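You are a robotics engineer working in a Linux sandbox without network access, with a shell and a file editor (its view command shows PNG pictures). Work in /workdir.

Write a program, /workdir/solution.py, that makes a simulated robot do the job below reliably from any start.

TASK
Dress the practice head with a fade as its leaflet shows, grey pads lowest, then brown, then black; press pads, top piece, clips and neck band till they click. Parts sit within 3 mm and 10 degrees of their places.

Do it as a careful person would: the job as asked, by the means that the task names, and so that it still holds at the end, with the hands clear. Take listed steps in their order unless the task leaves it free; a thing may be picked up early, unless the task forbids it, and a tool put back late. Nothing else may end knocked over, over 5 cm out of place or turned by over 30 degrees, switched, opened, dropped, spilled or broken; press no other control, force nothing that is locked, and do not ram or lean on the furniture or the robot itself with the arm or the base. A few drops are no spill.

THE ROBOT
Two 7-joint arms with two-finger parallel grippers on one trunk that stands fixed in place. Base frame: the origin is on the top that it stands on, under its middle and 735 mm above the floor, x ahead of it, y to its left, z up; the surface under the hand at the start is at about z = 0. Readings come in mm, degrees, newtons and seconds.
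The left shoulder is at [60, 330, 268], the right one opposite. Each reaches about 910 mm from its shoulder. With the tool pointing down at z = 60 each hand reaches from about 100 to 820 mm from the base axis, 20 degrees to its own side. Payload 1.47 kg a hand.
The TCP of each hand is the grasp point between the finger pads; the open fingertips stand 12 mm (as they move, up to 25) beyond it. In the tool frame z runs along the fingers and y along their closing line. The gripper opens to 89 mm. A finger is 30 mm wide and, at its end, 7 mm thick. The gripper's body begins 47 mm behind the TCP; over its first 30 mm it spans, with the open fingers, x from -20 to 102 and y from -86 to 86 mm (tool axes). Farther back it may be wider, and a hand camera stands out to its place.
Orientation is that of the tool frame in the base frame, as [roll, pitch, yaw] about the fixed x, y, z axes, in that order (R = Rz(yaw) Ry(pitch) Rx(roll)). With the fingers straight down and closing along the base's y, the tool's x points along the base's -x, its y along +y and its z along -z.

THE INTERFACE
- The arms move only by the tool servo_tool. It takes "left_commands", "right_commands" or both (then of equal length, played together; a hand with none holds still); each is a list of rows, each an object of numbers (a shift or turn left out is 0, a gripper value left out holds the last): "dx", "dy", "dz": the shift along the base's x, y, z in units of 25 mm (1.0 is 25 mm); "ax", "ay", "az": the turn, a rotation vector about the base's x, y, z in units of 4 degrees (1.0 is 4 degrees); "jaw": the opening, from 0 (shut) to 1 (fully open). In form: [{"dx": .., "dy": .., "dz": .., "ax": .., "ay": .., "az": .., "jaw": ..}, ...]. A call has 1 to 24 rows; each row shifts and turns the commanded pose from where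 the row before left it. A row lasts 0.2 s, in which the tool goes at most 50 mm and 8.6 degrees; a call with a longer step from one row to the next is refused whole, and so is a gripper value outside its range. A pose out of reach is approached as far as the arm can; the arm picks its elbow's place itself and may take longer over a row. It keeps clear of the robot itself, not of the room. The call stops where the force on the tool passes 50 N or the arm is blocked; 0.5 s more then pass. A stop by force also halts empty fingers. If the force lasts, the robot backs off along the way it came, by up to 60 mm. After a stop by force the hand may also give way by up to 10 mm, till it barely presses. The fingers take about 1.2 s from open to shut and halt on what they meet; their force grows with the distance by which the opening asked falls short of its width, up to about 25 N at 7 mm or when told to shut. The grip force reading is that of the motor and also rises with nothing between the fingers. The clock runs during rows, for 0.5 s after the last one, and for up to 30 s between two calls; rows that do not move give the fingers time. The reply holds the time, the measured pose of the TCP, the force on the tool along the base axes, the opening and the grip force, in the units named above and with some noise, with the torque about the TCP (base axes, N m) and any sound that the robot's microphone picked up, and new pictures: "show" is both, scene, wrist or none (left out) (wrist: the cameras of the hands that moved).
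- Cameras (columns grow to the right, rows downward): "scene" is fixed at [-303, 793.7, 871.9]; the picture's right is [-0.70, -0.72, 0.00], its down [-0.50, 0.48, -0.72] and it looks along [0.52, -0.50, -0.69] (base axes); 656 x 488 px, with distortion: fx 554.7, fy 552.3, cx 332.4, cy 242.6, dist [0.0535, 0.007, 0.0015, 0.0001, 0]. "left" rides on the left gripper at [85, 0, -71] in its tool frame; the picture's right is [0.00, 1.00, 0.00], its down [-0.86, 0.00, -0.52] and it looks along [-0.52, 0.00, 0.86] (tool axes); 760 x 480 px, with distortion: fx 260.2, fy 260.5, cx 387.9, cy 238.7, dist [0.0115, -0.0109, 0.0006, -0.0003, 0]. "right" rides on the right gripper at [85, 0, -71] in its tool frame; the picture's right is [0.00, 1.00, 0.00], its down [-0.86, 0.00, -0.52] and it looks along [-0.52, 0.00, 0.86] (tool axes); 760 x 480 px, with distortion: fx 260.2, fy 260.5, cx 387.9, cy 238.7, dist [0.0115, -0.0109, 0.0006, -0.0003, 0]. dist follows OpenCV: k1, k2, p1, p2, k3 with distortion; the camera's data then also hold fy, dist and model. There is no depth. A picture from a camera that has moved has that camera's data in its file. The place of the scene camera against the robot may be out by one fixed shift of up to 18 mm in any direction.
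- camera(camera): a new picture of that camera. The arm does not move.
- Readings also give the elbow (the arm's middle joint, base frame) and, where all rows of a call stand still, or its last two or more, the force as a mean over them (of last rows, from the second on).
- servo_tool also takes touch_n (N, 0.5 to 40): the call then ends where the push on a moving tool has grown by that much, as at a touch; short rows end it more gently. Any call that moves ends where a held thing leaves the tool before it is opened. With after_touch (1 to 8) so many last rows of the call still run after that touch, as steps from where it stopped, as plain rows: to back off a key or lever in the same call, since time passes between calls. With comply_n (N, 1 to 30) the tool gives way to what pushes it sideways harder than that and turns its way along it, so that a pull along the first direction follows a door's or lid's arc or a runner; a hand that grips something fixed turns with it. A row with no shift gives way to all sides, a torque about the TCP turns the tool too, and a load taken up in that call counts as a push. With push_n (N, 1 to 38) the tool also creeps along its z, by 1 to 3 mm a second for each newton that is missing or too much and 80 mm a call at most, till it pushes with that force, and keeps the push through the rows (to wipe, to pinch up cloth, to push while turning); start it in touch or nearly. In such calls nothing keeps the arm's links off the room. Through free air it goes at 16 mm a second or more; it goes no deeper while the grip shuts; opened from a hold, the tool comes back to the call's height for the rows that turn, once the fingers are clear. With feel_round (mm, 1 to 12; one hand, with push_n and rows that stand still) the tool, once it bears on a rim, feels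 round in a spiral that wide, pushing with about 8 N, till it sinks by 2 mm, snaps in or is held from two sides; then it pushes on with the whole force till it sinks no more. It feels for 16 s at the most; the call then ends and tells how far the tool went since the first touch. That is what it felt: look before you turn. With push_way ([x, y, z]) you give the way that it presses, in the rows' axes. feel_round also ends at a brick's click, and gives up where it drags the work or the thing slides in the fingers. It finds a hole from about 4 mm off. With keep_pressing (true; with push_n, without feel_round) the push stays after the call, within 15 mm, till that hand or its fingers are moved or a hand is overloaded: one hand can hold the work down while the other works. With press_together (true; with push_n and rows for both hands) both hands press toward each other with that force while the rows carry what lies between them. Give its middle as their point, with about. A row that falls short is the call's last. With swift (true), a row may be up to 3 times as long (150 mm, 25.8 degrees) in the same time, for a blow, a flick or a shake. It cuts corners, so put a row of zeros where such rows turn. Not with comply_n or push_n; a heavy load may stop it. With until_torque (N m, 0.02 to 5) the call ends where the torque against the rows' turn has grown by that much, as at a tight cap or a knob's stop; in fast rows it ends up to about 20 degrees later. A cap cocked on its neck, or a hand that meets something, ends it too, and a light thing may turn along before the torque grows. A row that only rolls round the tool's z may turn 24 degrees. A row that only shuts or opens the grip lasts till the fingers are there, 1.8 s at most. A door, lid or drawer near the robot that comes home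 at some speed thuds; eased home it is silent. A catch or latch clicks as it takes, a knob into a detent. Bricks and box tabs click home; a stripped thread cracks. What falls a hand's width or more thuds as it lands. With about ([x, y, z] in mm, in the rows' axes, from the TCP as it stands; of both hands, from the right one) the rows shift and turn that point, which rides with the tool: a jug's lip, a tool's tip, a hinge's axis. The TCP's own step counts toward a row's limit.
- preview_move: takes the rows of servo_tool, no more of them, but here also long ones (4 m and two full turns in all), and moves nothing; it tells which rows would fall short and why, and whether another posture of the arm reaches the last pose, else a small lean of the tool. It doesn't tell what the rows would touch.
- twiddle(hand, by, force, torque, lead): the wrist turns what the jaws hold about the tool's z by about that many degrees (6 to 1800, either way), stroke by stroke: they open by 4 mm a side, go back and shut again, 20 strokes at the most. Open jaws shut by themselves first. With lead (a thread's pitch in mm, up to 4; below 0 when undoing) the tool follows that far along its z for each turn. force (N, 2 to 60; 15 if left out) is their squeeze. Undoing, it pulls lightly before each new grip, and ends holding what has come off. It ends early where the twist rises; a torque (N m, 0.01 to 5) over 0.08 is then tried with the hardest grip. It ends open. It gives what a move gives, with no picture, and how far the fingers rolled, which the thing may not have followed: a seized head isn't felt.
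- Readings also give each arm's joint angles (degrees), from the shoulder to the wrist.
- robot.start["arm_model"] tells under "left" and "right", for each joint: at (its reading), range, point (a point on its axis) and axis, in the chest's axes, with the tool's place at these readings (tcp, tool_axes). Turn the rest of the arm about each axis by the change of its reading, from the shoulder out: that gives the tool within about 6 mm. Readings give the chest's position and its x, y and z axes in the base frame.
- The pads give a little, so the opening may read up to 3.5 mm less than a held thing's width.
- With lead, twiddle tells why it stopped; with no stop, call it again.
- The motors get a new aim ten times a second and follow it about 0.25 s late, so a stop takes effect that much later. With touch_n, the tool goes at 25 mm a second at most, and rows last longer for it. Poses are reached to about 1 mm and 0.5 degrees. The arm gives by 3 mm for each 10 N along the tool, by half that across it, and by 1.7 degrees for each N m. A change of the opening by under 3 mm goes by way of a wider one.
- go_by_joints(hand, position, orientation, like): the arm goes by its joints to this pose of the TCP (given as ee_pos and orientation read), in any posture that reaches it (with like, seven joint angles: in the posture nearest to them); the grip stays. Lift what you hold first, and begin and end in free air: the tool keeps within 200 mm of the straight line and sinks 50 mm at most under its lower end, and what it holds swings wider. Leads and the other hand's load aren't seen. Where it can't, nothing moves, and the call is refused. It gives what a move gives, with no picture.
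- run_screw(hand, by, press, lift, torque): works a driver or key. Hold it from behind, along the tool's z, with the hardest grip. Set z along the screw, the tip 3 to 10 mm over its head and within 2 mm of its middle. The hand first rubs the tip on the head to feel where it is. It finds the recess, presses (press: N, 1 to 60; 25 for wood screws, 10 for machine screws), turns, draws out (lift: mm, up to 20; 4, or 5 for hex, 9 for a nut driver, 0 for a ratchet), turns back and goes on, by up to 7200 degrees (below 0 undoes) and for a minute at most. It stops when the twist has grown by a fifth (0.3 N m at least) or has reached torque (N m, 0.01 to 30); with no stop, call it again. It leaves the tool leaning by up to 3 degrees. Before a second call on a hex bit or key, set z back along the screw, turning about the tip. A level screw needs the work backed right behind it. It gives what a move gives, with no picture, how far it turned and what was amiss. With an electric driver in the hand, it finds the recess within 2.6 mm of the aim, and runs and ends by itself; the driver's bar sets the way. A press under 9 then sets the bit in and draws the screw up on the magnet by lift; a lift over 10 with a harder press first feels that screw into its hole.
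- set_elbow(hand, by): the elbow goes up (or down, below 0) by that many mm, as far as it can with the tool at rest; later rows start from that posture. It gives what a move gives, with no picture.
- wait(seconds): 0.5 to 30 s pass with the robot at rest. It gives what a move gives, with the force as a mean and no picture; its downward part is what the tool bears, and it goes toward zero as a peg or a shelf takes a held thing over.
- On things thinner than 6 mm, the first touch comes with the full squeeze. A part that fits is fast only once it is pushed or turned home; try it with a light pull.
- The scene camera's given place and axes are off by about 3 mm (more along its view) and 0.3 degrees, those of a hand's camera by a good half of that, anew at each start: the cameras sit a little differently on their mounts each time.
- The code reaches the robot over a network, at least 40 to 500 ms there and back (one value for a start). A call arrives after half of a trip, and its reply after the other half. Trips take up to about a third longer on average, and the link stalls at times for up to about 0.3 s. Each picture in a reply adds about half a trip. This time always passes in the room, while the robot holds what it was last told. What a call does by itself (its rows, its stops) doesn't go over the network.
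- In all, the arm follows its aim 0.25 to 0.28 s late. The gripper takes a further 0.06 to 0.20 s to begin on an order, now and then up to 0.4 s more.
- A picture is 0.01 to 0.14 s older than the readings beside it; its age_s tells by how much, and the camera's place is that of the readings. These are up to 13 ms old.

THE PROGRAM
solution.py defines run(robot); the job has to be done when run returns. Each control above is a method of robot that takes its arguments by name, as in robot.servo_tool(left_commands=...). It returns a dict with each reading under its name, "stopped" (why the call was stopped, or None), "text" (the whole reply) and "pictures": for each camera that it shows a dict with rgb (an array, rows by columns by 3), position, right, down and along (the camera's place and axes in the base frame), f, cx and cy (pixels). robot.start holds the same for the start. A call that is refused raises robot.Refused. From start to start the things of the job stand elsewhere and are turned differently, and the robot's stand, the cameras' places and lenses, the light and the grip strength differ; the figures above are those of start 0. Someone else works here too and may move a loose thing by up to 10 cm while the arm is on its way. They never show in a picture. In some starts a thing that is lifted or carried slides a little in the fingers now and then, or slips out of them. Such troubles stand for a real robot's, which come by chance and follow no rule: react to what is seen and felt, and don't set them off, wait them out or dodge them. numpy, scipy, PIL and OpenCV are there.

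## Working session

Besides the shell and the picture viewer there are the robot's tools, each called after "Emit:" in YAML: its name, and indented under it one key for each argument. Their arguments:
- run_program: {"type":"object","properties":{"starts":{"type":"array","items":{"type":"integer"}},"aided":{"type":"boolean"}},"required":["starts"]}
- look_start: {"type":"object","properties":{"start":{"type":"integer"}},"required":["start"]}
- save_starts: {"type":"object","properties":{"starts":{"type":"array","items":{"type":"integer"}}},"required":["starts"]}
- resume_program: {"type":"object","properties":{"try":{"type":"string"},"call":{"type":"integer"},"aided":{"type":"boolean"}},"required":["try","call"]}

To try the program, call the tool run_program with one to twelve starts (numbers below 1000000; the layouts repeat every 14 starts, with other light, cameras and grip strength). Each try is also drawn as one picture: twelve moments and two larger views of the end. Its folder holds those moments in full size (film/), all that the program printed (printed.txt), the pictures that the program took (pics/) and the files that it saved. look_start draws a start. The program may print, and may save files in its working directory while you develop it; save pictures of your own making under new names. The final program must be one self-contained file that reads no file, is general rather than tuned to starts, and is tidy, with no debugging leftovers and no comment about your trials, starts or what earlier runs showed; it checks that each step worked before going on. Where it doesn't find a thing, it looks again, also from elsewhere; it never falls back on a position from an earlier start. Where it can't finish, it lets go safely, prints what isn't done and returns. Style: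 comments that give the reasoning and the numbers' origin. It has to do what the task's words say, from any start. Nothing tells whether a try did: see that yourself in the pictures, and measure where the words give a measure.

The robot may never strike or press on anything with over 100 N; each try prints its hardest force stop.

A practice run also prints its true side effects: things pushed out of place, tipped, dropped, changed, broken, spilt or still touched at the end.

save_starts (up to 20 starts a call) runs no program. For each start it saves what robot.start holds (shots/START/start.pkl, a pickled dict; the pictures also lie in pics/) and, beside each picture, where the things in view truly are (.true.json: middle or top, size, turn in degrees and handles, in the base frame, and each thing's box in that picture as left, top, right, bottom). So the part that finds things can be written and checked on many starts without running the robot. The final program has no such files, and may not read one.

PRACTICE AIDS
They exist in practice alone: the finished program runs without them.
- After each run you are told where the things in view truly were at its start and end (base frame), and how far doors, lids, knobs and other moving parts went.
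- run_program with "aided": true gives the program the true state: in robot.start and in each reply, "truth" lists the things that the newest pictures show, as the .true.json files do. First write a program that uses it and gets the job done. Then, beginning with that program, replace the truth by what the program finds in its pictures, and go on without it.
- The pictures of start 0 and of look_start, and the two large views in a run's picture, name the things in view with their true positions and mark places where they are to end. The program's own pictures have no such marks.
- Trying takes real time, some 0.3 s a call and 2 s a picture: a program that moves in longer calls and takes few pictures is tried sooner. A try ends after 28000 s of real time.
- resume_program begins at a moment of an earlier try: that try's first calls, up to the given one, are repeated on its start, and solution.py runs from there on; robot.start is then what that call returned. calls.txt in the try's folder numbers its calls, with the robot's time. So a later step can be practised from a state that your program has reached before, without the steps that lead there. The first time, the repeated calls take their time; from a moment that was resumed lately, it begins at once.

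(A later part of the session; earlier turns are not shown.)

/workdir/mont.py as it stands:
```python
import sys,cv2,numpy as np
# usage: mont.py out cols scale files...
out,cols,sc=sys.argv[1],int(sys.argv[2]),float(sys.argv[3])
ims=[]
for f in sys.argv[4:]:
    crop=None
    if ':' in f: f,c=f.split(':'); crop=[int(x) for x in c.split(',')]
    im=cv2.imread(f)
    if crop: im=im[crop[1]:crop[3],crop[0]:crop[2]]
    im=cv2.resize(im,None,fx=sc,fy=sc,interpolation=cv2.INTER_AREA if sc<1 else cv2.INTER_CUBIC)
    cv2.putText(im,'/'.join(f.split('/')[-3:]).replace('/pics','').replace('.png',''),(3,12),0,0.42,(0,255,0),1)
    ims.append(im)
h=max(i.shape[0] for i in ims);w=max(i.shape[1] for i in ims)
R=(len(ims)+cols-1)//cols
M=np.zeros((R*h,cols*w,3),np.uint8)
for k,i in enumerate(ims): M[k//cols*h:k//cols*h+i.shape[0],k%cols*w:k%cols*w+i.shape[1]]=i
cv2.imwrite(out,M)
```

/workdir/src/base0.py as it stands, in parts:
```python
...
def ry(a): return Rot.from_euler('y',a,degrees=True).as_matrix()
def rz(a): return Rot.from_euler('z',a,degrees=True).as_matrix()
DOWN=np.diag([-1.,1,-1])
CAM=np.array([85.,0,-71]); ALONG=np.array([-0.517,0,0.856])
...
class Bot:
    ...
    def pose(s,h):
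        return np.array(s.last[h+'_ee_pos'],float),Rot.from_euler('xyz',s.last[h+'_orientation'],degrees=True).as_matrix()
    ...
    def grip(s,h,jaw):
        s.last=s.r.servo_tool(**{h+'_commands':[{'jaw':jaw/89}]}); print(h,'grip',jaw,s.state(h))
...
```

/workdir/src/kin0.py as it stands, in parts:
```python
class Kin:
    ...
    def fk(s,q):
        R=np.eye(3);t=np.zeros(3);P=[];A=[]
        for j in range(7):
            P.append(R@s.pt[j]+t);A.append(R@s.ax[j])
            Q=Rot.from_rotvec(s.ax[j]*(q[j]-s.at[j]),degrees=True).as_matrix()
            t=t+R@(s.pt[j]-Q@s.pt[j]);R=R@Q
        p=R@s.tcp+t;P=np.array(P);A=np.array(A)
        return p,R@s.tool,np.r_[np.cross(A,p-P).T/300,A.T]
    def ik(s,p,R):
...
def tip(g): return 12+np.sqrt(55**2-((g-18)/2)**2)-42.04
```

View /workdir/v/a.jpg

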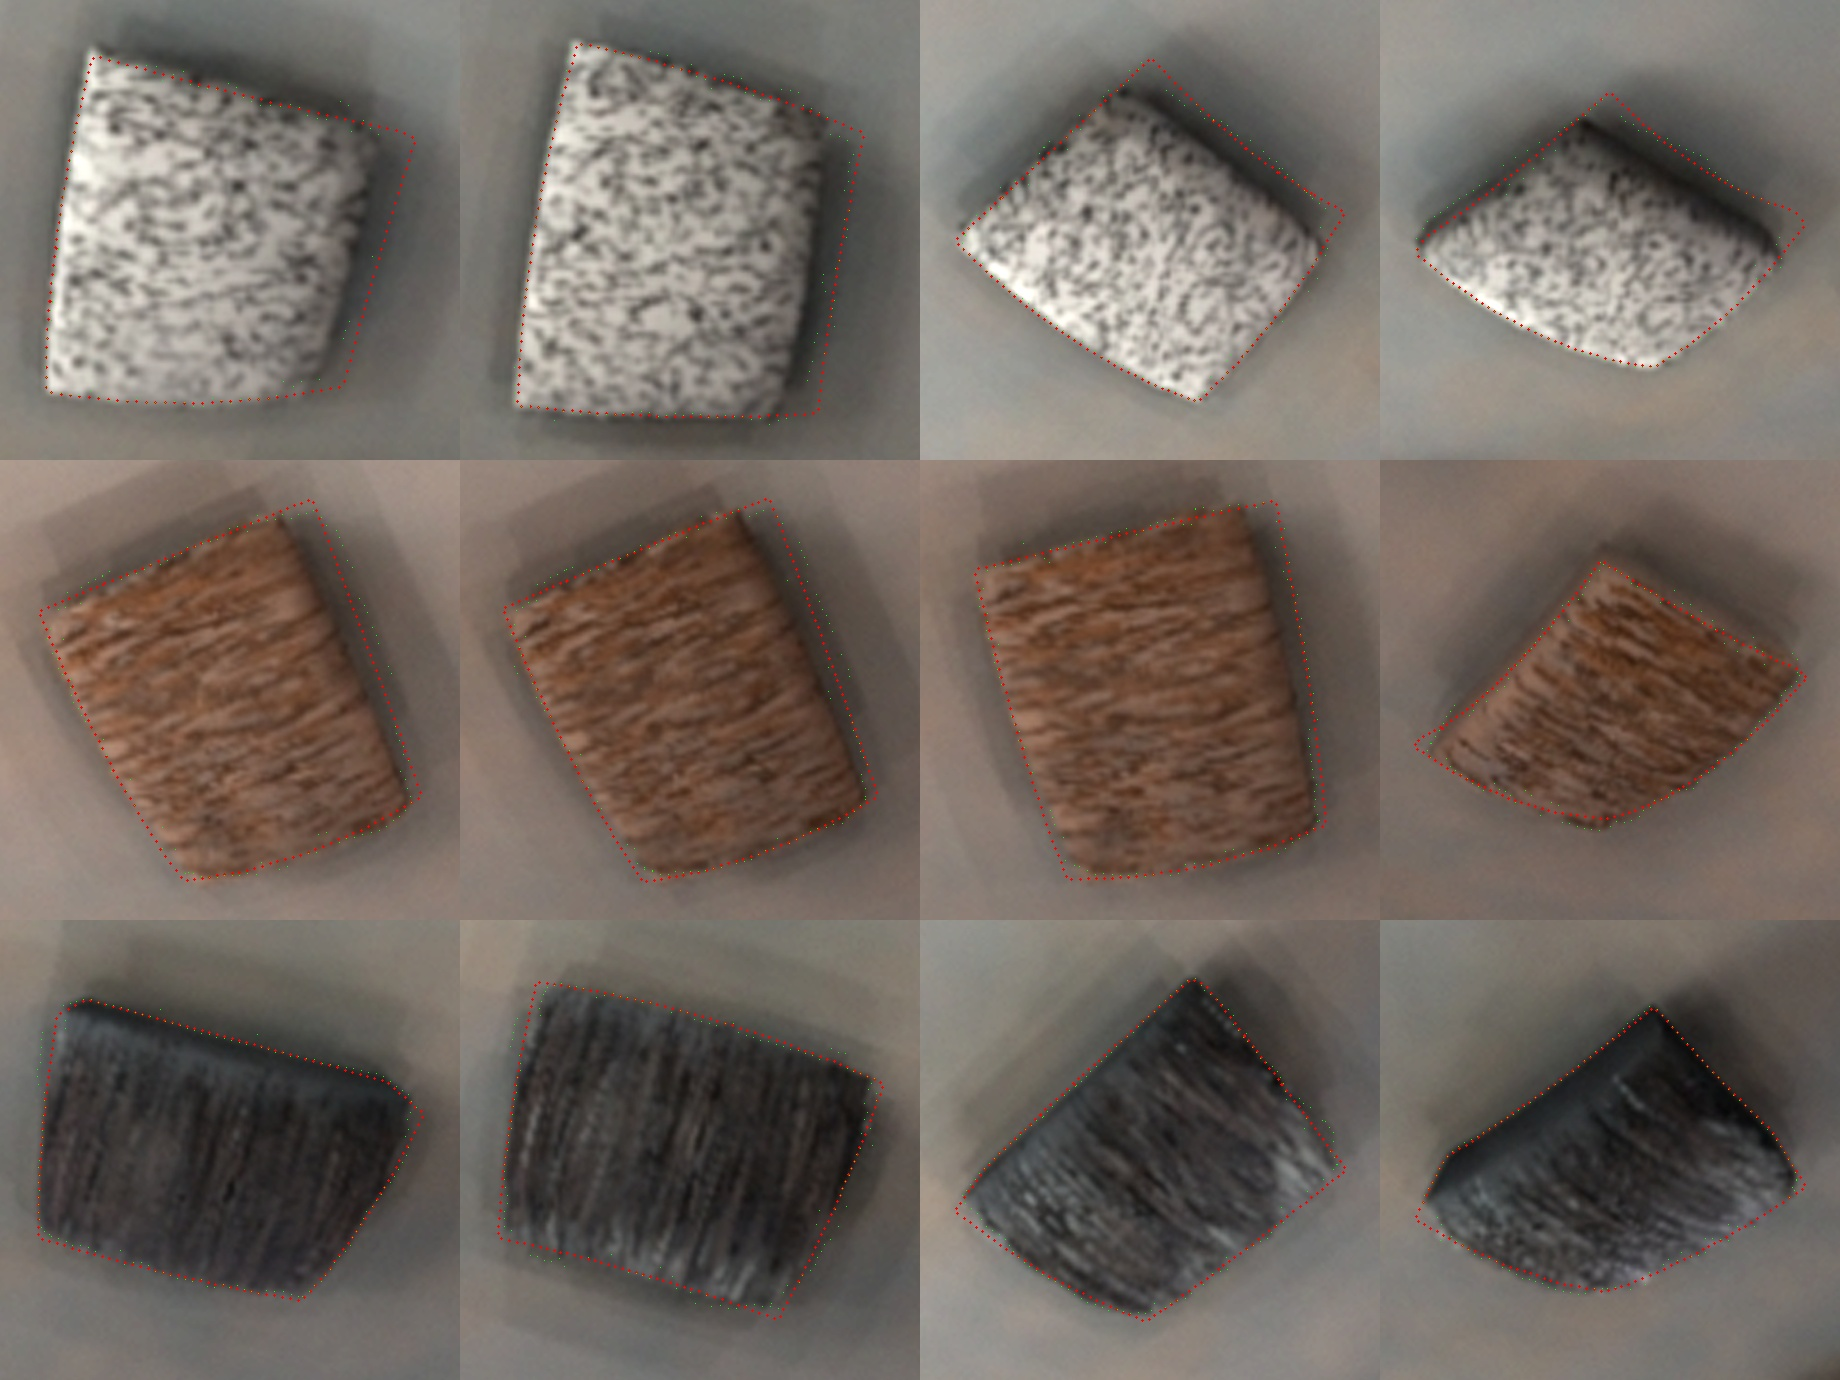

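```bash
cd /workdir; cat > src/x0.py <<'E'
import re
RH=88.
HC=np.array([374.2,144.7,133.8]); HR=ry(68)
def seat(el,az,r=RH):
    F=HR@rz(-az)@ry(el-90)@rz(-90)
    return HC+F[:,2]*r,F
def seat(el,az,r=RH):
    e,a=np.radians([el,az]); z=HR@[-np.cos(e)*np.cos(a),np.cos(e)*np.sin(a),np.sin(e)]; y=HR@[np.sin(e)*np.cos(a),-np.sin(e)*np.sin(a),np.cos(e)]
    return HC+z*r,np.c_[np.cross(y,z),y,z]
class X(Bot):
    def __init__(s,robot):
        super().__init__(robot); s.aim={h:s.pose(h) for h in('left','right')}; s.bias={'left':np.array([-1.1,0,-.3]),'right':np.array([.15,-.15,.3])}; s.ref=None
    def state(s,h):
        l=s.last; p,R=s.pose(h); p=p+s.bias[h]; F=np.array(l[h+'_ft_force']);T=np.array(l[h+'_ft_torque']); a=s.aim[h][0]+s.bias[h]; ang=''
        if s.ref is not None: p=(p-s.ref[0])@s.ref[1]; F=F@s.ref[1]; T=T@s.ref[1]; a=(a-s.ref[0])@s.ref[1]; ang=Rot.from_matrix(R@s.aim[h][1].T).as_rotvec(degrees=True)@s.ref[1]
        ex=' | '.join(x for x in l['text'].split('\n') if not x.startswith(('left_','right_','chest','time','left joints','right joints')))
        return f"t={l['time']} aim={a} p={p} {ang} F={F} gap={l[h+'_finger_gap']} gf={l[h+'_gripper_force']} "+ex.replace('the force on the tool changed by as much as was asked; the commanded pose now lies on the row\'s line, as far along as the tool got','TOUCH')
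    def move(s,h,p,R=None,jaw=None,v=30,w=8,hold=0,quiet=False,**kw):
        p0,R0=s.aim[h]; p=np.array(p,float)-s.bias[h]
        if R is None: R=R0
        d=p-p0; a=Rot.from_matrix(R@R0.T).as_rotvec(degrees=True)
        n=int(max(1,np.ceil(np.linalg.norm(d)/v),np.ceil(np.linalg.norm(a)/w)))
        row=dict(zip(['dx','dy','dz','ax','ay','az'],map(float,np.r_[d/25/n,a/4/n])))
        if jaw is not None: row['jaw']=jaw/89
        rows=[row]*n+[{'dx':0.}]*hold; s.aim[h]=(p,R)
        while rows:
            s.last=s.r.servo_tool(**{h+'_commands':rows[:24]},**kw); rows=rows[24:]
            if s.last['stopped'] or 'out of reach' in s.last['text'] or 'push_n' in kw:
                if "row's line" in s.last['text']: u=d/np.linalg.norm(d); s.aim[h]=(p0+u*((s.pose(h)[0]-p0)@u),R)
                else: s.aim[h]=s.pose(h)
                break
        if not quiet or s.last['stopped']: print(h[0],s.state(h))
    def at(s,h): return s.aim[h][0]+s.bias[h]
    def gj(s,h,p,R):
        p=np.array(p,float)-s.bias[h]; q=Kin(s.r.start if 'arm_model' in s.r.start else START,h).ik(p,R)
        s.last=s.r.go_by_joints(hand=h,position=list(map(float,p)),orientation=Rot.from_matrix(R).as_euler('xyz',degrees=True).tolist(),like=q.tolist()); s.aim[h]=(p,R)
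        print('GJ',h[0],q,s.state(h))
    def pic(s,h,name,cam=None):
        r=super().pic(h,name,cam)
        if not cam:
            p,R=s.pose(h); s.bias[h]=r['pictures'][h]['position']-R@CAM-p
        t=[(t['name'][:6],t['centre'],t['yaw'],t['tilt']) for t in r.get('truth') or [] if t['centre'][2]>40 and 'leaf' not in t['name']]
        print('PIC',name,s.bias[h],t); return r
    def pick(s,h,c,yaw,w,tipz,flip,name):
        """returns tool rotation in the part frame"""
        s.ref=None
        G=rz(180*flip)@np.diag([-1.,1,-1]); R=rz(yaw)@G
        s.gj(h,[c[0],c[1],330],R); s.move(h,[c[0],c[1],90],jaw=w+16,quiet=True); s.pic(h,name+'_pre')
        s.move(h,[c[0],c[1],tipz+tip(w)+8],quiet=True); s.move(h,[c[0],c[1],tipz+tip(w)],v=3); s.pic(h,name+'_down'); s.grip(h,0); s.move(h,s.at(h),hold=2); s.pic(h,name+'_shut')
        s.move(h,[c[0],c[1],100],v=15); s.pic(h,name+'_held'); s.move(h,[c[0],c[1],330],quiet=True)
        return G
E
cat > src/e3.py <<'E'
def run(robot):
    b=X(robot); h='left'
    b.gj('right',[380,-30,420],rz(90)@ry(-70)@DOWN)
    G=b.pick(h,[247,390],170,43,3,0,'g')
    b.gj(h,[380,90,345],rz(-90)@ry(-80)@DOWN); b.pic('right','under'); b.pic(h,'under_l')
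    b.gj(h,[380,80,345],rz(-90)@ry(-40)@DOWN); b.pic('right','under2'); b.pic(h,'under2_l')
    b.gj(h,[380,80,375],rz(-90)@DOWN); b.pic('right','under3'); b.pic(h,'under3_l')
    b.gj('right',[330,-330,380],rz(90)@DOWN)
    o,F=seat(-26.5,0); g=np.array([0,-.7,3+tip(43)-6.3]); P=o+F@g; b.ref=(P,F)
    b.gj(h,P+F[:,2]*60,F@G); b.pic(h,'g_over')
    for off in ((6,0),(4,0),(3,0),(2,0),(-4,0),(-3,0),(-2,0),(0,4),(0,3),(0,2),(0,-4),(0,-3),(0,-2),(0,0)):
        b.move(h,P+F@[*off,12],quiet=True); b.move(h,P+F@[*off,-3],v=1.2,touch_n=3)
        if 'click' in b.last['text']: break
    for i in range(14):
        b.move(h,b.at(h)-F[:,2],hold=2)
        if np.linalg.norm(b.last[h+'_ft_force'])>28: break
    b.pic(h,'g_pressed'); b.move(h,P+F[:,2]*2,hold=2); b.move(h,P,hold=2); b.grip(h,55); b.move(h,P+F[:,2]*60); b.pic(h,'g_after')
E
cat src/base0.py src/kin0.py src/x0.py src/e3.py > solution.py
```

```text
(no output)
```

Emit:
run_program:
  starts: [0]
  aided: true

```text
start 0: the program ran to its end; ended at 95 s after 73 calls; force stops 0; side effects: none; picture: runs/004_start0/film.png
truly, at the start (base frame, mm): stubble pad middle [247.0, 390.0, 7.0], turned 170.0 degrees; stubble pad middle [187.0, 598.0, 7.0], turned -143.0 degrees; stubble pad middle [451.0, -234.0, 7.0], turned -28.0 degrees; short hair pad middle [271.0, 251.0, 10.0], turned 158.0 degrees; short hair pad middle [364.0, 538.0, 10.0], turned 25.0 degrees; short hair pad middle [373.0, -22.0, 10.0], turned -154.0 degrees; long hair pad middle [134.0, 475.0, 11.0], turned -55.0 degrees; long hair pad middle [335.0, 421.0, 11.0], turned -106.0 degrees; long hair pad middle [122.0, -56.0, 11.0], turned -84.0 degrees; top hair piece middle [493.0, 365.0, 24.0], turned -105.0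 degrees; orange claw clip middle [351.0, -125.0, 15.0], turned 6.0 degrees; pink claw clip middle [214.0, 34.0, 15.0], turned -72.0 degrees; neck band middle [256.0, -229.0, 28.0], turned 18.0 degrees; practice head leaflet middle [601.0, -138.0, 133.0], turned -90.0 degrees
truly, at the end (base frame, mm): stubble pad middle [305.0, 145.0, 193.0], turned -90.0 degrees; stubble pad middle [187.0, 598.0, 7.0], turned -143.0 degrees; stubble pad middle [451.0, -234.0, 7.0], turned -28.0 degrees; short hair pad middle [271.0, 251.0, 10.0], turned 158.0 degrees; short hair pad middle [364.0, 538.0, 10.0], turned 25.0 degrees; short hair pad middle [373.0, -22.0, 10.0], turned -154.0 degrees; long hair pad middle [134.0, 475.0, 11.0], turned -55.0 degrees; long hair pad middle [335.0, 421.0, 11.0], turned -106.0 degrees; long hair pad middle [122.0, -56.0, 11.0], turned -84.0 degrees; top hair piece middle [493.0, 365.0, 24.0], turned -105.0 degrees; orange claw clip middle [351.0, -125.0, 15.0], turned 6.0 degrees; pink claw clip middle [214.0, 34.0, 15.0], turned -72.0 degrees; neck band middle [256.0, -229.0, 28.0], turned 18.0 degrees; clipper motor middle [340.0, -477.0, 9.0], turned -98.0 degrees; hanging loop middle [255.0, -486.0, 5.0], turned -90.0 degrees; battery pack middle [340.0, -555.0, 10.0], turned -84.0 degrees
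 [-0.1  0.1  0.2] F=[-0.4  0.9  0. ] gap=43.0 gf=24.5 stopped in row 4 (left hand): TOUCH
l t=66.1 aim=[ 0. -3.  9.] p=[ 0.5 -2.4  9. ] [-0.1  0.1  0.2] F=[-0.2  0.3  0.3] gap=43.0 gf=24.6 stopped in row 5 (left hand): TOUCH
l t=69.3 aim=[ 0.  -2.   4.5] p=[-0.7 -1.4  4.5] [-0.1  0.1  0.2] F=[-1.   0.9 -0.4] gap=43.0 gf=24.1 stopped in row 9 (left hand): TOUCH
l t=71.8 aim=[0.  0.  8.3] p=[ 0.2 -0.1  8.3] [-0.2  0.1  0.2] F=[ 0.8 -0.3  0.3] gap=43.0 gf=24.2 stopped in row 5 (left hand): TOUCH
l t=73.0 aim=[0.  0.  7.3] p=[ 0.1 -0.   8.1] [-0.3  0.1  0.1] F=[-0.6 -3.   2.8] gap=43.0 gf=24.6 
l t=74.2 aim=[0.  0.  6.3] p=[ 0.1 -0.2  7.9] [-0.3  0.1  0.1] F=[-1.2 -1.9  4.4] gap=43.0 gf=24.1 
l t=75.5 aim=[0.  0.  5.3] p=[-0.5 -0.6  4.9] [-0.3  0.1  0.1] F=[ 0.2 -2.9  1.3] gap=43.0 gf=24.0 
l t=76.7 aim=[0.  0.  4.3] p=[-0.4 -0.5  4. ] [-0.2  0.1  0.1] F=[-1.8 -1.6  0.3] gap=43.0 gf=24.6 
l t=77.9 aim=[0.  0.  3.3] p=[-0.4 -0.5  3.8] [-0.2  0.2  0.2] F=[-3.9 -2.1  1.6] gap=43.0 gf=24.3 
l t=79.1 aim=[0.  0.  2.3] p=[-1.  -0.6  2.7] [-0.6  0.1  0.1] F=[-4.9 -0.4  1.9] gap=43.0 gf=23.9 heard: snap
l t=80.3 aim=[0.  0.  1.3] p=[-1.  -0.6  2.6] [-0.7  0.1  0.1] F=[-4.1 -1.5  2.5] gap=43.0 gf=24.6 
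l t=81.6 aim=[0.  0.  0.3] p=[-1.  -0.6  2.6] [-0.6  0.1  0.1] F=[-5.8 -2.   8.3] gap=43.0 gf=24.6 
l t=82.8 aim=[ 0.   0.  -0.7] p=[-1.  -0.6  2.6] [-0.5  0.1  0.1] F=[-6.3 -1.3  8.2] gap=43.0 gf=24.6 
l t=84.0 aim=[ 0.   0.  -1.7] p=[-1.  -0.6  2.5] [-0.4  0.1  0.1] F=[-7.8 -4.3 14.2] gap=43.0 gf=24.2 
l t=85.2 aim=[ 0.   0.  -2.7] p=[-1.  -0.6  2.6] [-0.3  0.1  0.1] F=[-8.7 -3.  15.4] gap=43.0 gf=24.0 
l t=86.5 aim=[ 0.   0.  -3.7] p=[-1.  -0.6  2.5] [-0.2  0.2  0.2] F=[-12.5  -3.7  20.1] gap=43.0 gf=24.1 
l t=87.7 aim=[ 0.   0.  -4.7] p=[-0.9 -0.6  2.3] [-0.2  0.2  0.3] F=[-11.1  -2.   22.9] gap=43.0 gf=24.2 
l t=88.9 aim=[ 0.   0.  -5.7] p=[-0.5 -0.8  1.8] [-0.1  0.2  0.3] F=[-11.7  -3.1  24.2] gap=43.0 gf=24.4 
PIC g_pressed [-1.   0.1 -0.4] [('stubbl', [305.0, 145.0, 194.0], -90.0, 49)]
l t=90.3 aim=[ 0. -0.  2.] p=[-0.2 -0.7  2.1] [-0.2  0.   0.1] F=[ 0.4 -0.4  0.4] gap=43.0 gf=24.4 heard: pop
l t=91.5 aim=[0. 0. 0.] p=[-0.2 -0.8  1.9] [0.  0.1 0.2] F=[-1.8 -2.3  4.7] gap=43.0 gf=24.2 
left grip 55 t=93.2 aim=[0. 0. 0.] p=[-0.2 -0.9  1.9] [-0.1  0.1  0.2] F=[ 0.2 -0.6 -0.2] gap=54.8 gf=0.0 
l t=94.4 aim=[ 0. -0. 60.] p=[ 0.7 -2.4 58.7] [-0.1  0.   0.1] F=[-0.8 -0.2  0.2] gap=54.8 gf=0.1 
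PIC g_after [-1.  -0.1 -0.4] [('stubbl', [305.0, 145.0, 193.0], -90.0, 49)]
```

```bash
cd /workdir; d=$(ls -d runs/* | tail -1); echo $d; head -n -12 $d/printed.txt | cut -c1-260; python3 mont.py v/a.jpg 4 1.5 $d/{under,under2,under3,g_pre,g_down,g_shut,g_held,under_l,g_over,g_pressed,g_after}.png:228,150,548,420
```

```text
runs/004_start0
GJ r [ 16.7 -28.4   0.  136.4  75.   68.8  77.9] t=5.0 aim=[380. -30. 420.] p=[379.3 -29.9 419.6]  F=[ 0.5 -0.2  0.1] gap=88.8 gf=0.1 
GJ l [-17.4 -56.2  -0.2 142.   -0.1  94.2 -27.5] t=9.3 aim=[247. 390. 330.] p=[246.6 390.1 329.6]  F=[-0.3 -0.8 -0.2] gap=88.6 gf=0.1 
PIC g_pre [-1.1 -0.1 -0.4] []
l t=14.1 aim=[247.  390.   26.5] p=[247.  389.8  25.9]  F=[-0.2  0.6 -0.2] gap=58.8 gf=0.0 
PIC g_down [-0.9 -0.3 -0.4] []
left grip 0 t=16.0 aim=[247.2 389.8  26.5] p=[247.1 389.5  26. ]  F=[-0.3 -0.1  0. ] gap=43.0 gf=24.5 
l t=17.2 aim=[247.2 389.8  26.5] p=[247.1 389.5  26. ]  F=[0.4 0.1 0.6] gap=43.0 gf=24.2 
PIC g_shut [-0.8 -0.3 -0.4] []
l t=19.0 aim=[247. 390. 100.] p=[247.  389.6  99.2]  F=[ 2.   0.5 -0.3] gap=43.0 gf=24.1 
PIC g_held [-0.8  0.  -0.3] [('stubbl', [247.0, 390.0, 81.0], 170.0, 1)]
GJ l [  1.  -23.6   0.  147.8  82.2  83.6  56.4] t=24.4 aim=[380.  90. 345.] p=[379.9  89.6 345.2]  F=[ 0.1  0.2 -0.8] gap=43.0 gf=24.4 
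PIC under [0.3 0.2 0.7] [('stubbl', [381.0, 71.0, 343.0], -89.0, 80)]
PIC under_l [-1.2  0.  -0.5] [('stubbl', [381.0, 71.0, 342.0], -89.0, 80)]
GJ l [ 19.5 -27.8  -0.  133.9  41.9  65.2  94.2] t=26.4 aim=[380.  80. 345.] p=[380.4  79.9 345.8]  F=[0.6 0.5 0.1] gap=43.0 gf=24.6 
PIC under2 [0.2 0.2 0.8] [('stubbl', [382.0, 67.0, 332.0], -90.0, 40)]
PIC under2_l [-1.   0.1 -1.1] [('stubbl', [382.0, 68.0, 332.0], -90.0, 40)]
GJ l [ 37.9 -13.1   0.  106.4  -0.   86.7 127.9] t=28.5 aim=[380.  80. 375.] p=[380.1  80.5 374.8]  F=[ 0.1 -0.6  0. ] gap=43.0 gf=23.7 
PIC under3 [0.3 0.1 0.7] [('stubbl', [381.0, 80.0, 357.0], -90.0, 1)]
PIC under3_l [-0.8  0.1 -0.7] [('stubbl', [381.0, 80.0, 357.0], -90.0, 1)]
GJ r [  0.  -39.   -0.  125.7  -0.   93.3  90. ] t=31.2 aim=[ 330. -330.  380.] p=[ 330.  -330.4  380.4]  F=[ 0.8 -0.6 -0.2] gap=88.8 gf=0.1 
GJ l [  83.9  -63.6   -0.1  170.8  -50.8   74.2 -170.8] t=38.0 aim=[ 0. -0. 60.] p=[ 0.5 -0.1 60.3] [-0.1  0.   0.1] F=[-0.1  0.3  0.3] gap=43.0 gf=24.1 
PIC g_over [-0.8  0.  -0.3] [('stubbl', [263.0, 144.0, 233.0], -90.0, 50)]
l t=40.5 aim=[ 6.  -0.  10.3] p=[ 6.5 -0.2 10.3] [-0.1  0.1  0.2] F=[ 0.1  0.3 -0.3] gap=43.0 gf=24.0 stopped in row 4 (left hand): TOUCH
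l t=42.6 aim=[ 4. -0. 10.] p=[ 4.4 -0.2 10. ] [-0.1  0.   0.1] F=[-0.5  1.4  0.4] gap=43.0 gf=23.9 stopped in row 3 (left hand): TOUCH
l t=45.2 aim=[ 3.  -0.   9.6] p=[ 2.9 -0.3  9.6] [-0.2  0.1  0.2] F=[ 0.7 -0.9  1.6] gap=43.0 gf=24.0 stopped in row 5 (left hand): TOUCH
l t=47.3 aim=[ 2.  -0.   9.4] p=[ 2.2 -0.4  9.4] [-0.1  0.1  0.2] F=[-0.1 -0.1  0.4] gap=43.0 gf=24.3 stopped in row 4 (left hand): TOUCH
l t=49.7 aim=[-4.  -0.   9.5] p=[-3.6  0.2  9.5] [-0.2  0.   0.1] F=[-0.5 -1.2  0.3] gap=43.0 gf=24.1 stopped in row 5 (left hand): TOUCH
l t=51.9 aim=[-3. -0.  9.] p=[-2.9  0.   9. ] [-0.2  0.   0.1] F=[ 0.2 -0.3 -0.4] gap=43.0 gf=24.0 stopped in row 4 (left hand): TOUCH
l t=54.5 aim=[-2.  -0.   8.1] p=[-1.9 -0.2  8.1] [-0.2  0.   0.1] F=[ 0.6 -1.2  0.9] gap=43.0 gf=24.6 stopped in row 6 (left hand): TOUCH
l t=56.8 aim=[ 0.  4. 10.] p=[ 0.2  4.5 10. ] [-0.2  0.1  0.2] F=[-0.3  0.1  0.1] gap=43.0 gf=24.4 stopped in row 4 (left hand): TOUCH
l t=59.1 aim=[ 0.  3. 10.] p=[ 1.   3.4 10. ] [-0.2  0.1  0.2] F=[-0.3 -0.6  1.5] gap=43.0 gf=24.4 stopped in row 4 (left hand): TOUCH
l t=61.4 aim=[0.  2.  9.6] p=[0.2 1.8 9.6] [-0.2  0.   0.1] F=[ 0.4 -0.2 -0.2] gap=43.0 gf=24.5 stopped in row 4 (left hand): TOUCH
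l t=63.7 aim=[ 0.  -4.   9.4] p=[-0.  -3.9  9.4] [-0.1  0.1  0.2] F=[-0.4  0.9  0. ] gap=43.0 gf=24.5 stopped in row 4 (left hand): TOUCH
l t=66.1 aim=[ 0. -3.  9.] p=[ 0.5 -2.4  9. ] [-0.1  0.1  0.2] F=[-0.2  0.3  0.3] gap=43.0 gf=24.6 stopped in row 5 (left hand): TOUCH
l t=69.3 aim=[ 0.  -2.   4.5] p=[-0.7 -1.4  4.5] [-0.1  0.1  0.2] F=[-1.   0.9 -0.4] gap=43.0 gf=24.1 stopped in row 9 (left hand): TOUCH
l t=71.8 aim=[0.  0.  8.3] p=[ 0.2 -0.1  8.3] [-0.2  0.1  0.2] F=[ 0.8 -0.3  0.3] gap=43.0 gf=24.2 stopped in row 5 (left hand): TOUCH
l t=73.0 aim=[0.  0.  7.3] p=[ 0.1 -0.   8.1] [-0.3  0.1  0.1] F=[-0.6 -3.   2.8] gap=43.0 gf=24.6 
l t=74.2 aim=[0.  0.  6.3] p=[ 0.1 -0.2  7.9] [-0.3  0.1  0.1] F=[-1.2 -1.9  4.4] gap=43.0 gf=24.1 
l t=75.5 aim=[0.  0.  5.3] p=[-0.5 -0.6  4.9] [-0.3  0.1  0.1] F=[ 0.2 -2.9  1.3] gap=43.0 gf=24.0 
l t=76.7 aim=[0.  0.  4.3] p=[-0.4 -0.5  4. ] [-0.2  0.1  0.1] F=[-1.8 -1.6  0.3] gap=43.0 gf=24.6 
l t=77.9 aim=[0.  0.  3.3] p=[-0.4 -0.5  3.8] [-0.2  0.2  0.2] F=[-3.9 -2.1  1.6] gap=43.0 gf=24.3 
l t=79.1 aim=[0.  0.  2.3] p=[-1.  -0.6  2.7] [-0.6  0.1  0.1] F=[-4.9 -0.4  1.9] gap=43.0 gf=23.9 heard: snap
l t=80.3 aim=[0.  0.  1.3] p=[-1.  -0.6  2.6] [-0.7  0.1  0.1] F=[-4.1 -1.5  2.5] gap=43.0 gf=24.6 
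l t=81.6 aim=[0.  0.  0.3] p=[-1.  -0.6  2.6] [-0.6  0.1  0.1] F=[-5.8 -2.   8.3] gap=43.0 gf=24.6 
```

View /workdir/v/a.jpg

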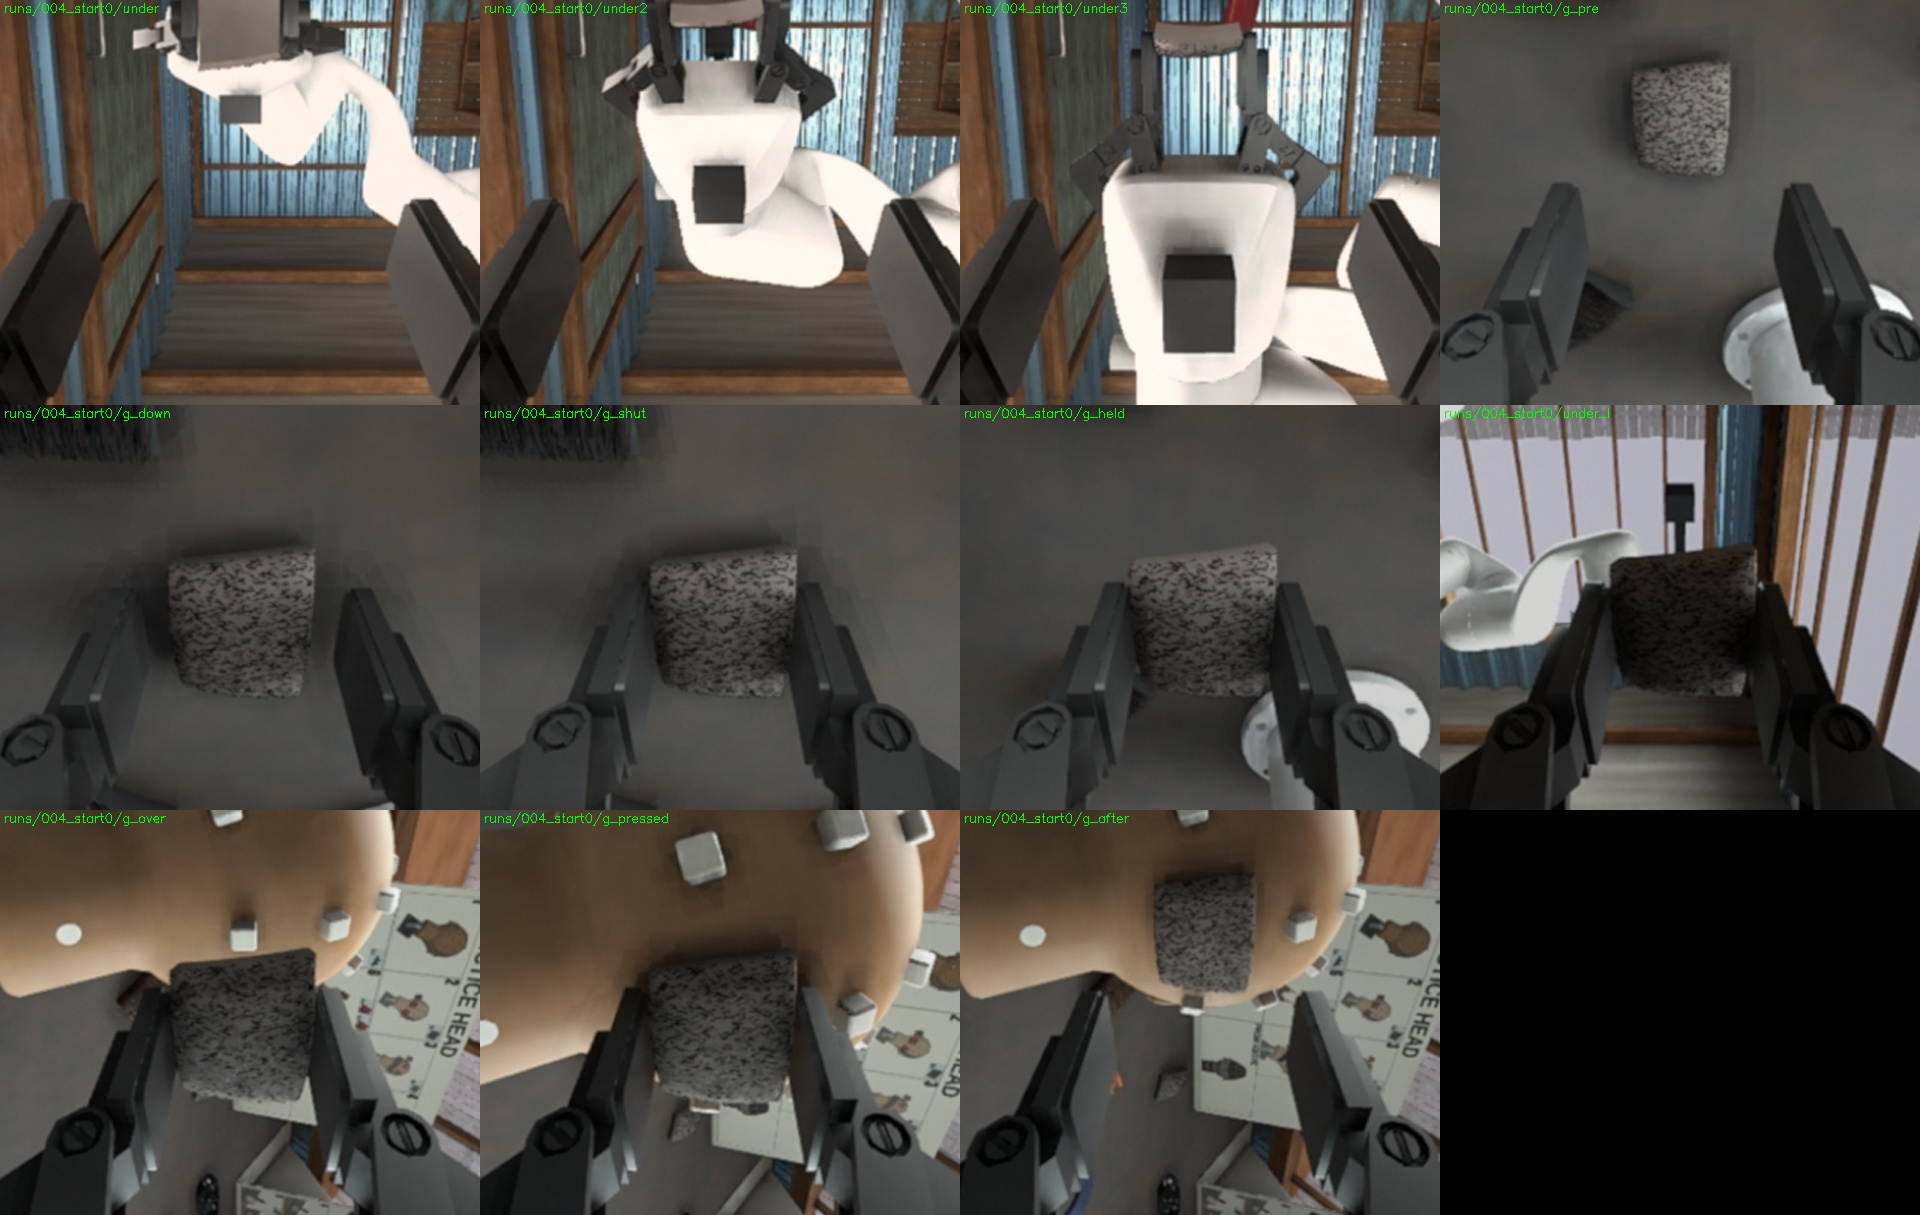

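```bash
cd /workdir; d=runs/004_start0; python3 mont.py v/a.jpg 3 4 $d/{under,under2,under3}.png:308,70,468,220
cat > src/e4.py <<'E'
def run(robot):
    b=X(robot); h='left'
    def press(h,P,F,name,op,mode):
        b.ref=(P,F); b.pic(h,name+'_over')
        b.move(h,P+F[:,2]*14,quiet=True); b.move(h,P+F[:,2]*10,v=2); b.pic(h,name+'_near')
        b.move(h,P-F[:,2]*4,v=1.2,touch_n=3)
        if mode=='feel': b.move(h,b.at(h),hold=2,push_n=12,feel_round=4)
        elif mode=='push': b.move(h,b.at(h),hold=8,push_n=12)
        else:
            for i in range(14):
                b.move(h,b.at(h)-F[:,2]*1.5,hold=2)
                if np.linalg.norm(b.last[h+'_ft_force'])>22 or 'heard' in b.last['text']: break
        b.pic(h,name+'_pressed'); b.grip(h,op); b.move(h,P+F[:,2]*60); b.pic(h,name+'_after')
    def pad(h,c,yaw,w,H,depth,flip,el,az,ro,name,mode,off=(0,0)):
        print('=====',name)
        G=b.pick(h,c,yaw,w,H-depth,flip,name)
        o,F=seat(el,az,ro-depth+tip(w)); P=o+F@[off[0]-.5,off[1]+el/27*1.2,0]
        b.gj(h,P+F[:,2]*110+[0,0,40],F@G); b.gj(h,P+F[:,2]*50,F@G); press(h,P,F,name,w+8,mode); b.gj(h,P+F[:,2]*110+[0,0,50],F@G)
    def park(h): b.ref=None; b.gj(h,[300,450 if h=='left' else -330,380],rz(180)@DOWN)
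    park('right')
    pad('left',[247,390],170,43,15,10,0,-26.6,37.6,99,'g1','feel',(2.5,0))
    pad('left',[187,598],-143,43,15,10,0,-26.6,0,99,'g2','push')
    park('left')
    pad('right',[451,-234],-28,43,15,10,1,-26.6,-37.6,99,'g3','feel')
    park('right')
    pad('left',[364,538],25,47,20,7,0,0,0,103,'b1','step')
    pad('left',[335,421],-106,49,24,7,0,26.8,0,107,'k1','step')
E
cat src/base0.py src/kin0.py src/x0.py src/e4.py > solution.py
```

```text
(no output)
```

View /workdir/v/a.jpg

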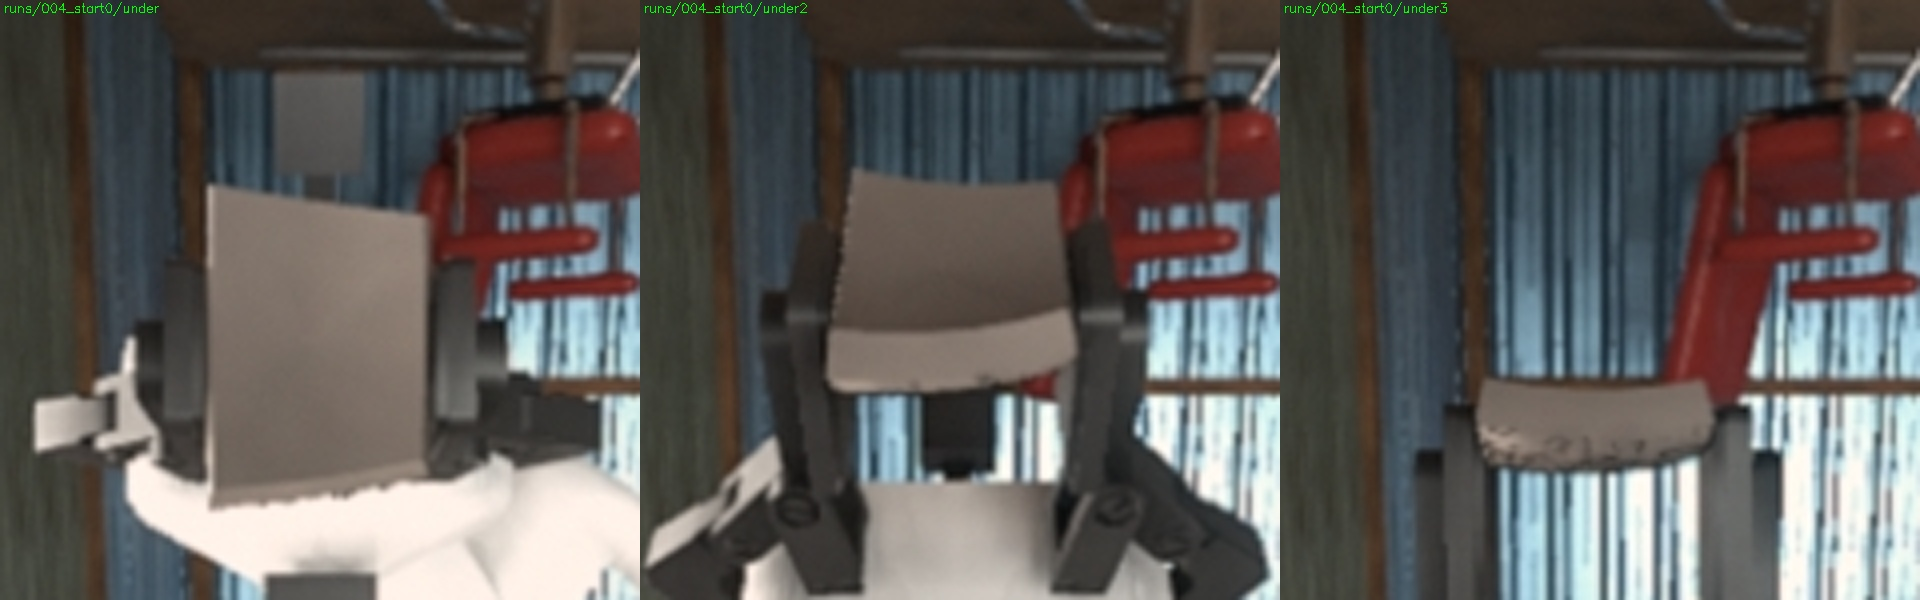

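Emit:
run_program:
  starts: [0]
  aided: true

```text
start 0: the program crashed; ended at 21 s after 14 calls; force stops 0; side effects: head nape0 is still touched; picture: runs/005_start0/film.png
truly, at the start (base frame, mm): stubble pad middle [247.0, 390.0, 7.0], turned 170.0 degrees; stubble pad middle [187.0, 598.0, 7.0], turned -143.0 degrees; stubble pad middle [451.0, -234.0, 7.0], turned -28.0 degrees; short hair pad middle [271.0, 251.0, 10.0], turned 158.0 degrees; short hair pad middle [364.0, 538.0, 10.0], turned 25.0 degrees; short hair pad middle [373.0, -22.0, 10.0], turned -154.0 degrees; long hair pad middle [134.0, 475.0, 11.0], turned -55.0 degrees; long hair pad middle [335.0, 421.0, 11.0], turned -106.0 degrees; long hair pad middle [122.0, -56.0, 11.0], turned -84.0 degrees; top hair piece middle [493.0, 365.0, 24.0], turned -105.0 degrees; orange claw clip middle [351.0, -125.0, 15.0], turned 6.0 degrees; pink claw clip middle [214.0, 34.0, 15.0], turned -72.0 degrees; neck band middle [256.0, -229.0, 28.0], turned 18.0 degrees; practice head leaflet middle [601.0, -138.0, 133.0], turned -90.0 degrees
truly, at the end (base frame, mm): stubble pad middle [246.0, 390.0, 307.0], turned 170.0 degrees; stubble pad middle [187.0, 598.0, 7.0], turned -143.0 degrees; stubble pad middle [451.0, -234.0, 7.0], turned -28.0 degrees; short hair pad middle [271.0, 251.0, 10.0], turned 158.0 degrees; short hair pad middle [364.0, 538.0, 10.0], turned 25.0 degrees; short hair pad middle [373.0, -22.0, 10.0], turned -154.0 degrees; long hair pad middle [134.0, 475.0, 11.0], turned -55.0 degrees; long hair pad middle [335.0, 421.0, 11.0], turned -106.0 degrees; long hair pad middle [122.0, -56.0, 11.0], turned -84.0 degrees; top hair piece middle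 [493.0, 365.0, 24.0], turned -105.0 degrees; orange claw clip middle [351.0, -125.0, 15.0], turned 6.0 degrees; pink claw clip middle [214.0, 34.0, 15.0], turned -72.0 degrees; neck band middle [256.0, -229.0, 28.0], turned 18.0 degrees; clipper motor middle [340.0, -477.0, 9.0], turned -98.0 degrees; hanging loop middle [255.0, -486.0, 5.0], turned -90.0 degrees; battery pack middle [340.0, -555.0, 10.0], turned -84.0 degrees
GJ r [  0.  -44.7  -0.  128.6   0.   96.    0. ] t=3.5 aim=[ 300. -330.  380.] p=[ 299.2 -330.1  379.7]  F=[ 0.6 -0.1  0. ] gap=88.8 gf=0.1 
===== g1
GJ l [-17.4 -56.2  -0.2 142.   -0.1  94.2 -27.5] t=7.8 aim=[247. 390. 330.] p=[247.1 390.1 329.9]  F=[-0.3 -0.8 -0.2] gap=88.6 gf=0.1 
PIC g1_pre [-1.2  0.  -0.8] []
l t=12.6 aim=[247.  390.   28.5] p=[246.9 390.1  28.2]  F=[0.5 0.3 0.5] gap=58.9 gf=0.1 
PIC g1_down [-0.8 -0.2 -0.3] []
left grip 0 t=14.7 aim=[247.3 389.8  29. ] p=[247.7 389.9  28.9]  F=[-0.9 -0.9  3.2] gap=42.8 gf=24.5 
l t=15.9 aim=[247.3 389.8  29. ] p=[247.8 390.   28.9]  F=[ 0.  -0.1  2.9] gap=42.8 gf=24.5 
PIC g1_shut [-0.7 -0.3 -0.5] []
l t=17.9 aim=[247. 390. 100.] p=[246.8 390.4  99.8]  F=[ 0.2 -0.2 -0.3] gap=42.8 gf=24.5 
PIC g1_held [-0.8 -0.1 -0.7] [('stubbl', [247.0, 391.0, 78.0], 170.0, 2)]
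Traceback (most recent call last):
  File "solution.py", line 142, in run
    pad('left',[247,390],170,43,15,10,0,-26.6,37.6,99,'g1','feel',(2.5,0))
    ~~~^^^^^^^^^^^^^^^^^^^^^^^^^^^^^^^^^^^^^^^^^^^^^^^^^^^^^^^^^^^^^^^^^^^
  File "solution.py", line 139, in pad
    b.gj(h,P+F[:,2]*110+[0,0,40],F@G); b.gj(h,P+F[:,2]*50,F@G); press(h,P,F,name,w+8,mode); b.gj(h,P+F[:,2]*110+[0,0,50],F@G)
    ~~~~^^^^^^^^^^^^^^^^^^^^^^^^^^^^^
  File "solution.py", line 106, in gj
    s.last=s.r.go_by_joints(hand=h,position=list(map(float,p)),orientation=Rot.from_matrix(R).as_euler('xyz',degrees=True).tolist(),like=q.tolist()); s.aim[h]=(p,R)
           ~~~~~~~~~~~~~~~~^^^^^^^^^^^^^^^^^^^^^^^^^^^^^^^^^^^^^^^^^^^^^^^^^^^^^^^^^^^^^^^^^^^^^^^^^^^^^^^^^^^^^^^^^^^^^^^^^^^^^^^^^^^^^^^^^^^^^^^^^
Refused: it found no way there; nothing moved
```

```bash
cd /workdir; d=$(ls -d runs/* | tail -1); echo $d; grep -v '^GJ\|_pre \|_down\|_shut\|_over\|_near' $d/printed.txt | cut -c1-400
```

```text
runs/005_start0
===== g1
l t=12.6 aim=[247.  390.   28.5] p=[246.9 390.1  28.2]  F=[0.5 0.3 0.5] gap=58.9 gf=0.1 
left grip 0 t=14.7 aim=[247.3 389.8  29. ] p=[247.7 389.9  28.9]  F=[-0.9 -0.9  3.2] gap=42.8 gf=24.5 
l t=15.9 aim=[247.3 389.8  29. ] p=[247.8 390.   28.9]  F=[ 0.  -0.1  2.9] gap=42.8 gf=24.5 
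l t=17.9 aim=[247. 390. 100.] p=[246.8 390.4  99.8]  F=[ 0.2 -0.2 -0.3] gap=42.8 gf=24.5 
PIC g1_held [-0.8 -0.1 -0.7] [('stubbl', [247.0, 391.0, 78.0], 170.0, 2)]
Traceback (most recent call last):
  File "solution.py", line 142, in run
    pad('left',[247,390],170,43,15,10,0,-26.6,37.6,99,'g1','feel',(2.5,0))
    ~~~^^^^^^^^^^^^^^^^^^^^^^^^^^^^^^^^^^^^^^^^^^^^^^^^^^^^^^^^^^^^^^^^^^^
  File "solution.py", line 139, in pad
    b.gj(h,P+F[:,2]*110+[0,0,40],F@G); b.gj(h,P+F[:,2]*50,F@G); press(h,P,F,name,w+8,mode); b.gj(h,P+F[:,2]*110+[0,0,50],F@G)
    ~~~~^^^^^^^^^^^^^^^^^^^^^^^^^^^^^
  File "solution.py", line 106, in gj
    s.last=s.r.go_by_joints(hand=h,position=list(map(float,p)),orientation=Rot.from_matrix(R).as_euler('xyz',degrees=True).tolist(),like=q.tolist()); s.aim[h]=(p,R)
           ~~~~~~~~~~~~~~~~^^^^^^^^^^^^^^^^^^^^^^^^^^^^^^^^^^^^^^^^^^^^^^^^^^^^^^^^^^^^^^^^^^^^^^^^^^^^^^^^^^^^^^^^^^^^^^^^^^^^^^^^^^^^^^^^^^^^^^^^^
Refused: it found no way there; nothing moved
```

```bash
cd /workdir; cat > src/e5.py <<'E'
def run(robot):
    b=X(robot)
    def gq(h,q):
        p,R,_=Kin(robot.start,h).fk(np.array(q,float))
        try:
            b.last=robot.go_by_joints(hand=h,position=p.tolist(),orientation=Rot.from_matrix(R).as_euler('xyz',degrees=True).tolist(),like=list(map(float,q))); b.aim[h]=(p,R)
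        except robot.Refused as e: print(e)
        print(q,b.last[h+'_joint angles'],p,b.last[h+'_ee_pos'])
    def pic(h,n):
        b.pic(h,n); b.log[-1]['q']={k:b.last[k+'_joint angles'] for k in('left','right')}; pickle.dump(b.log,open('log.pkl','wb'))
    gq('left',[0,0,0,90,0,90,0])
    gq('right',[0,0,0,90,0,90,0])
    b.gj('left',[260,100,480],rz(-90)@ry(-59)@DOWN); pic('left','side')
    gq('right',[-60,0,0,90,0,90,0])
    gq('right',[-90,0,0,30,0,60,0]); pic('left','back')
    b.gj('left',[330,250,450],rz(180)@ry(-40)@DOWN); pic('left','pole')
    b.gj('left',[330,300,450],rz(90)@ry(-50)@DOWN); pic('left','wall1')
    b.gj('left',[330,650,450],rz(90)@ry(-50)@DOWN); pic('left','wall2')
    b.gj('left',[450,600,350],rz(-30)@ry(-50)@DOWN); pic('left','win1')
    b.gj('left',[620,550,300],rz(-90)@ry(-50)@DOWN); pic('left','win2')
E
cat src/base0.py src/kin0.py src/x0.py src/e5.py > solution.py
```

```text
(no output)
```

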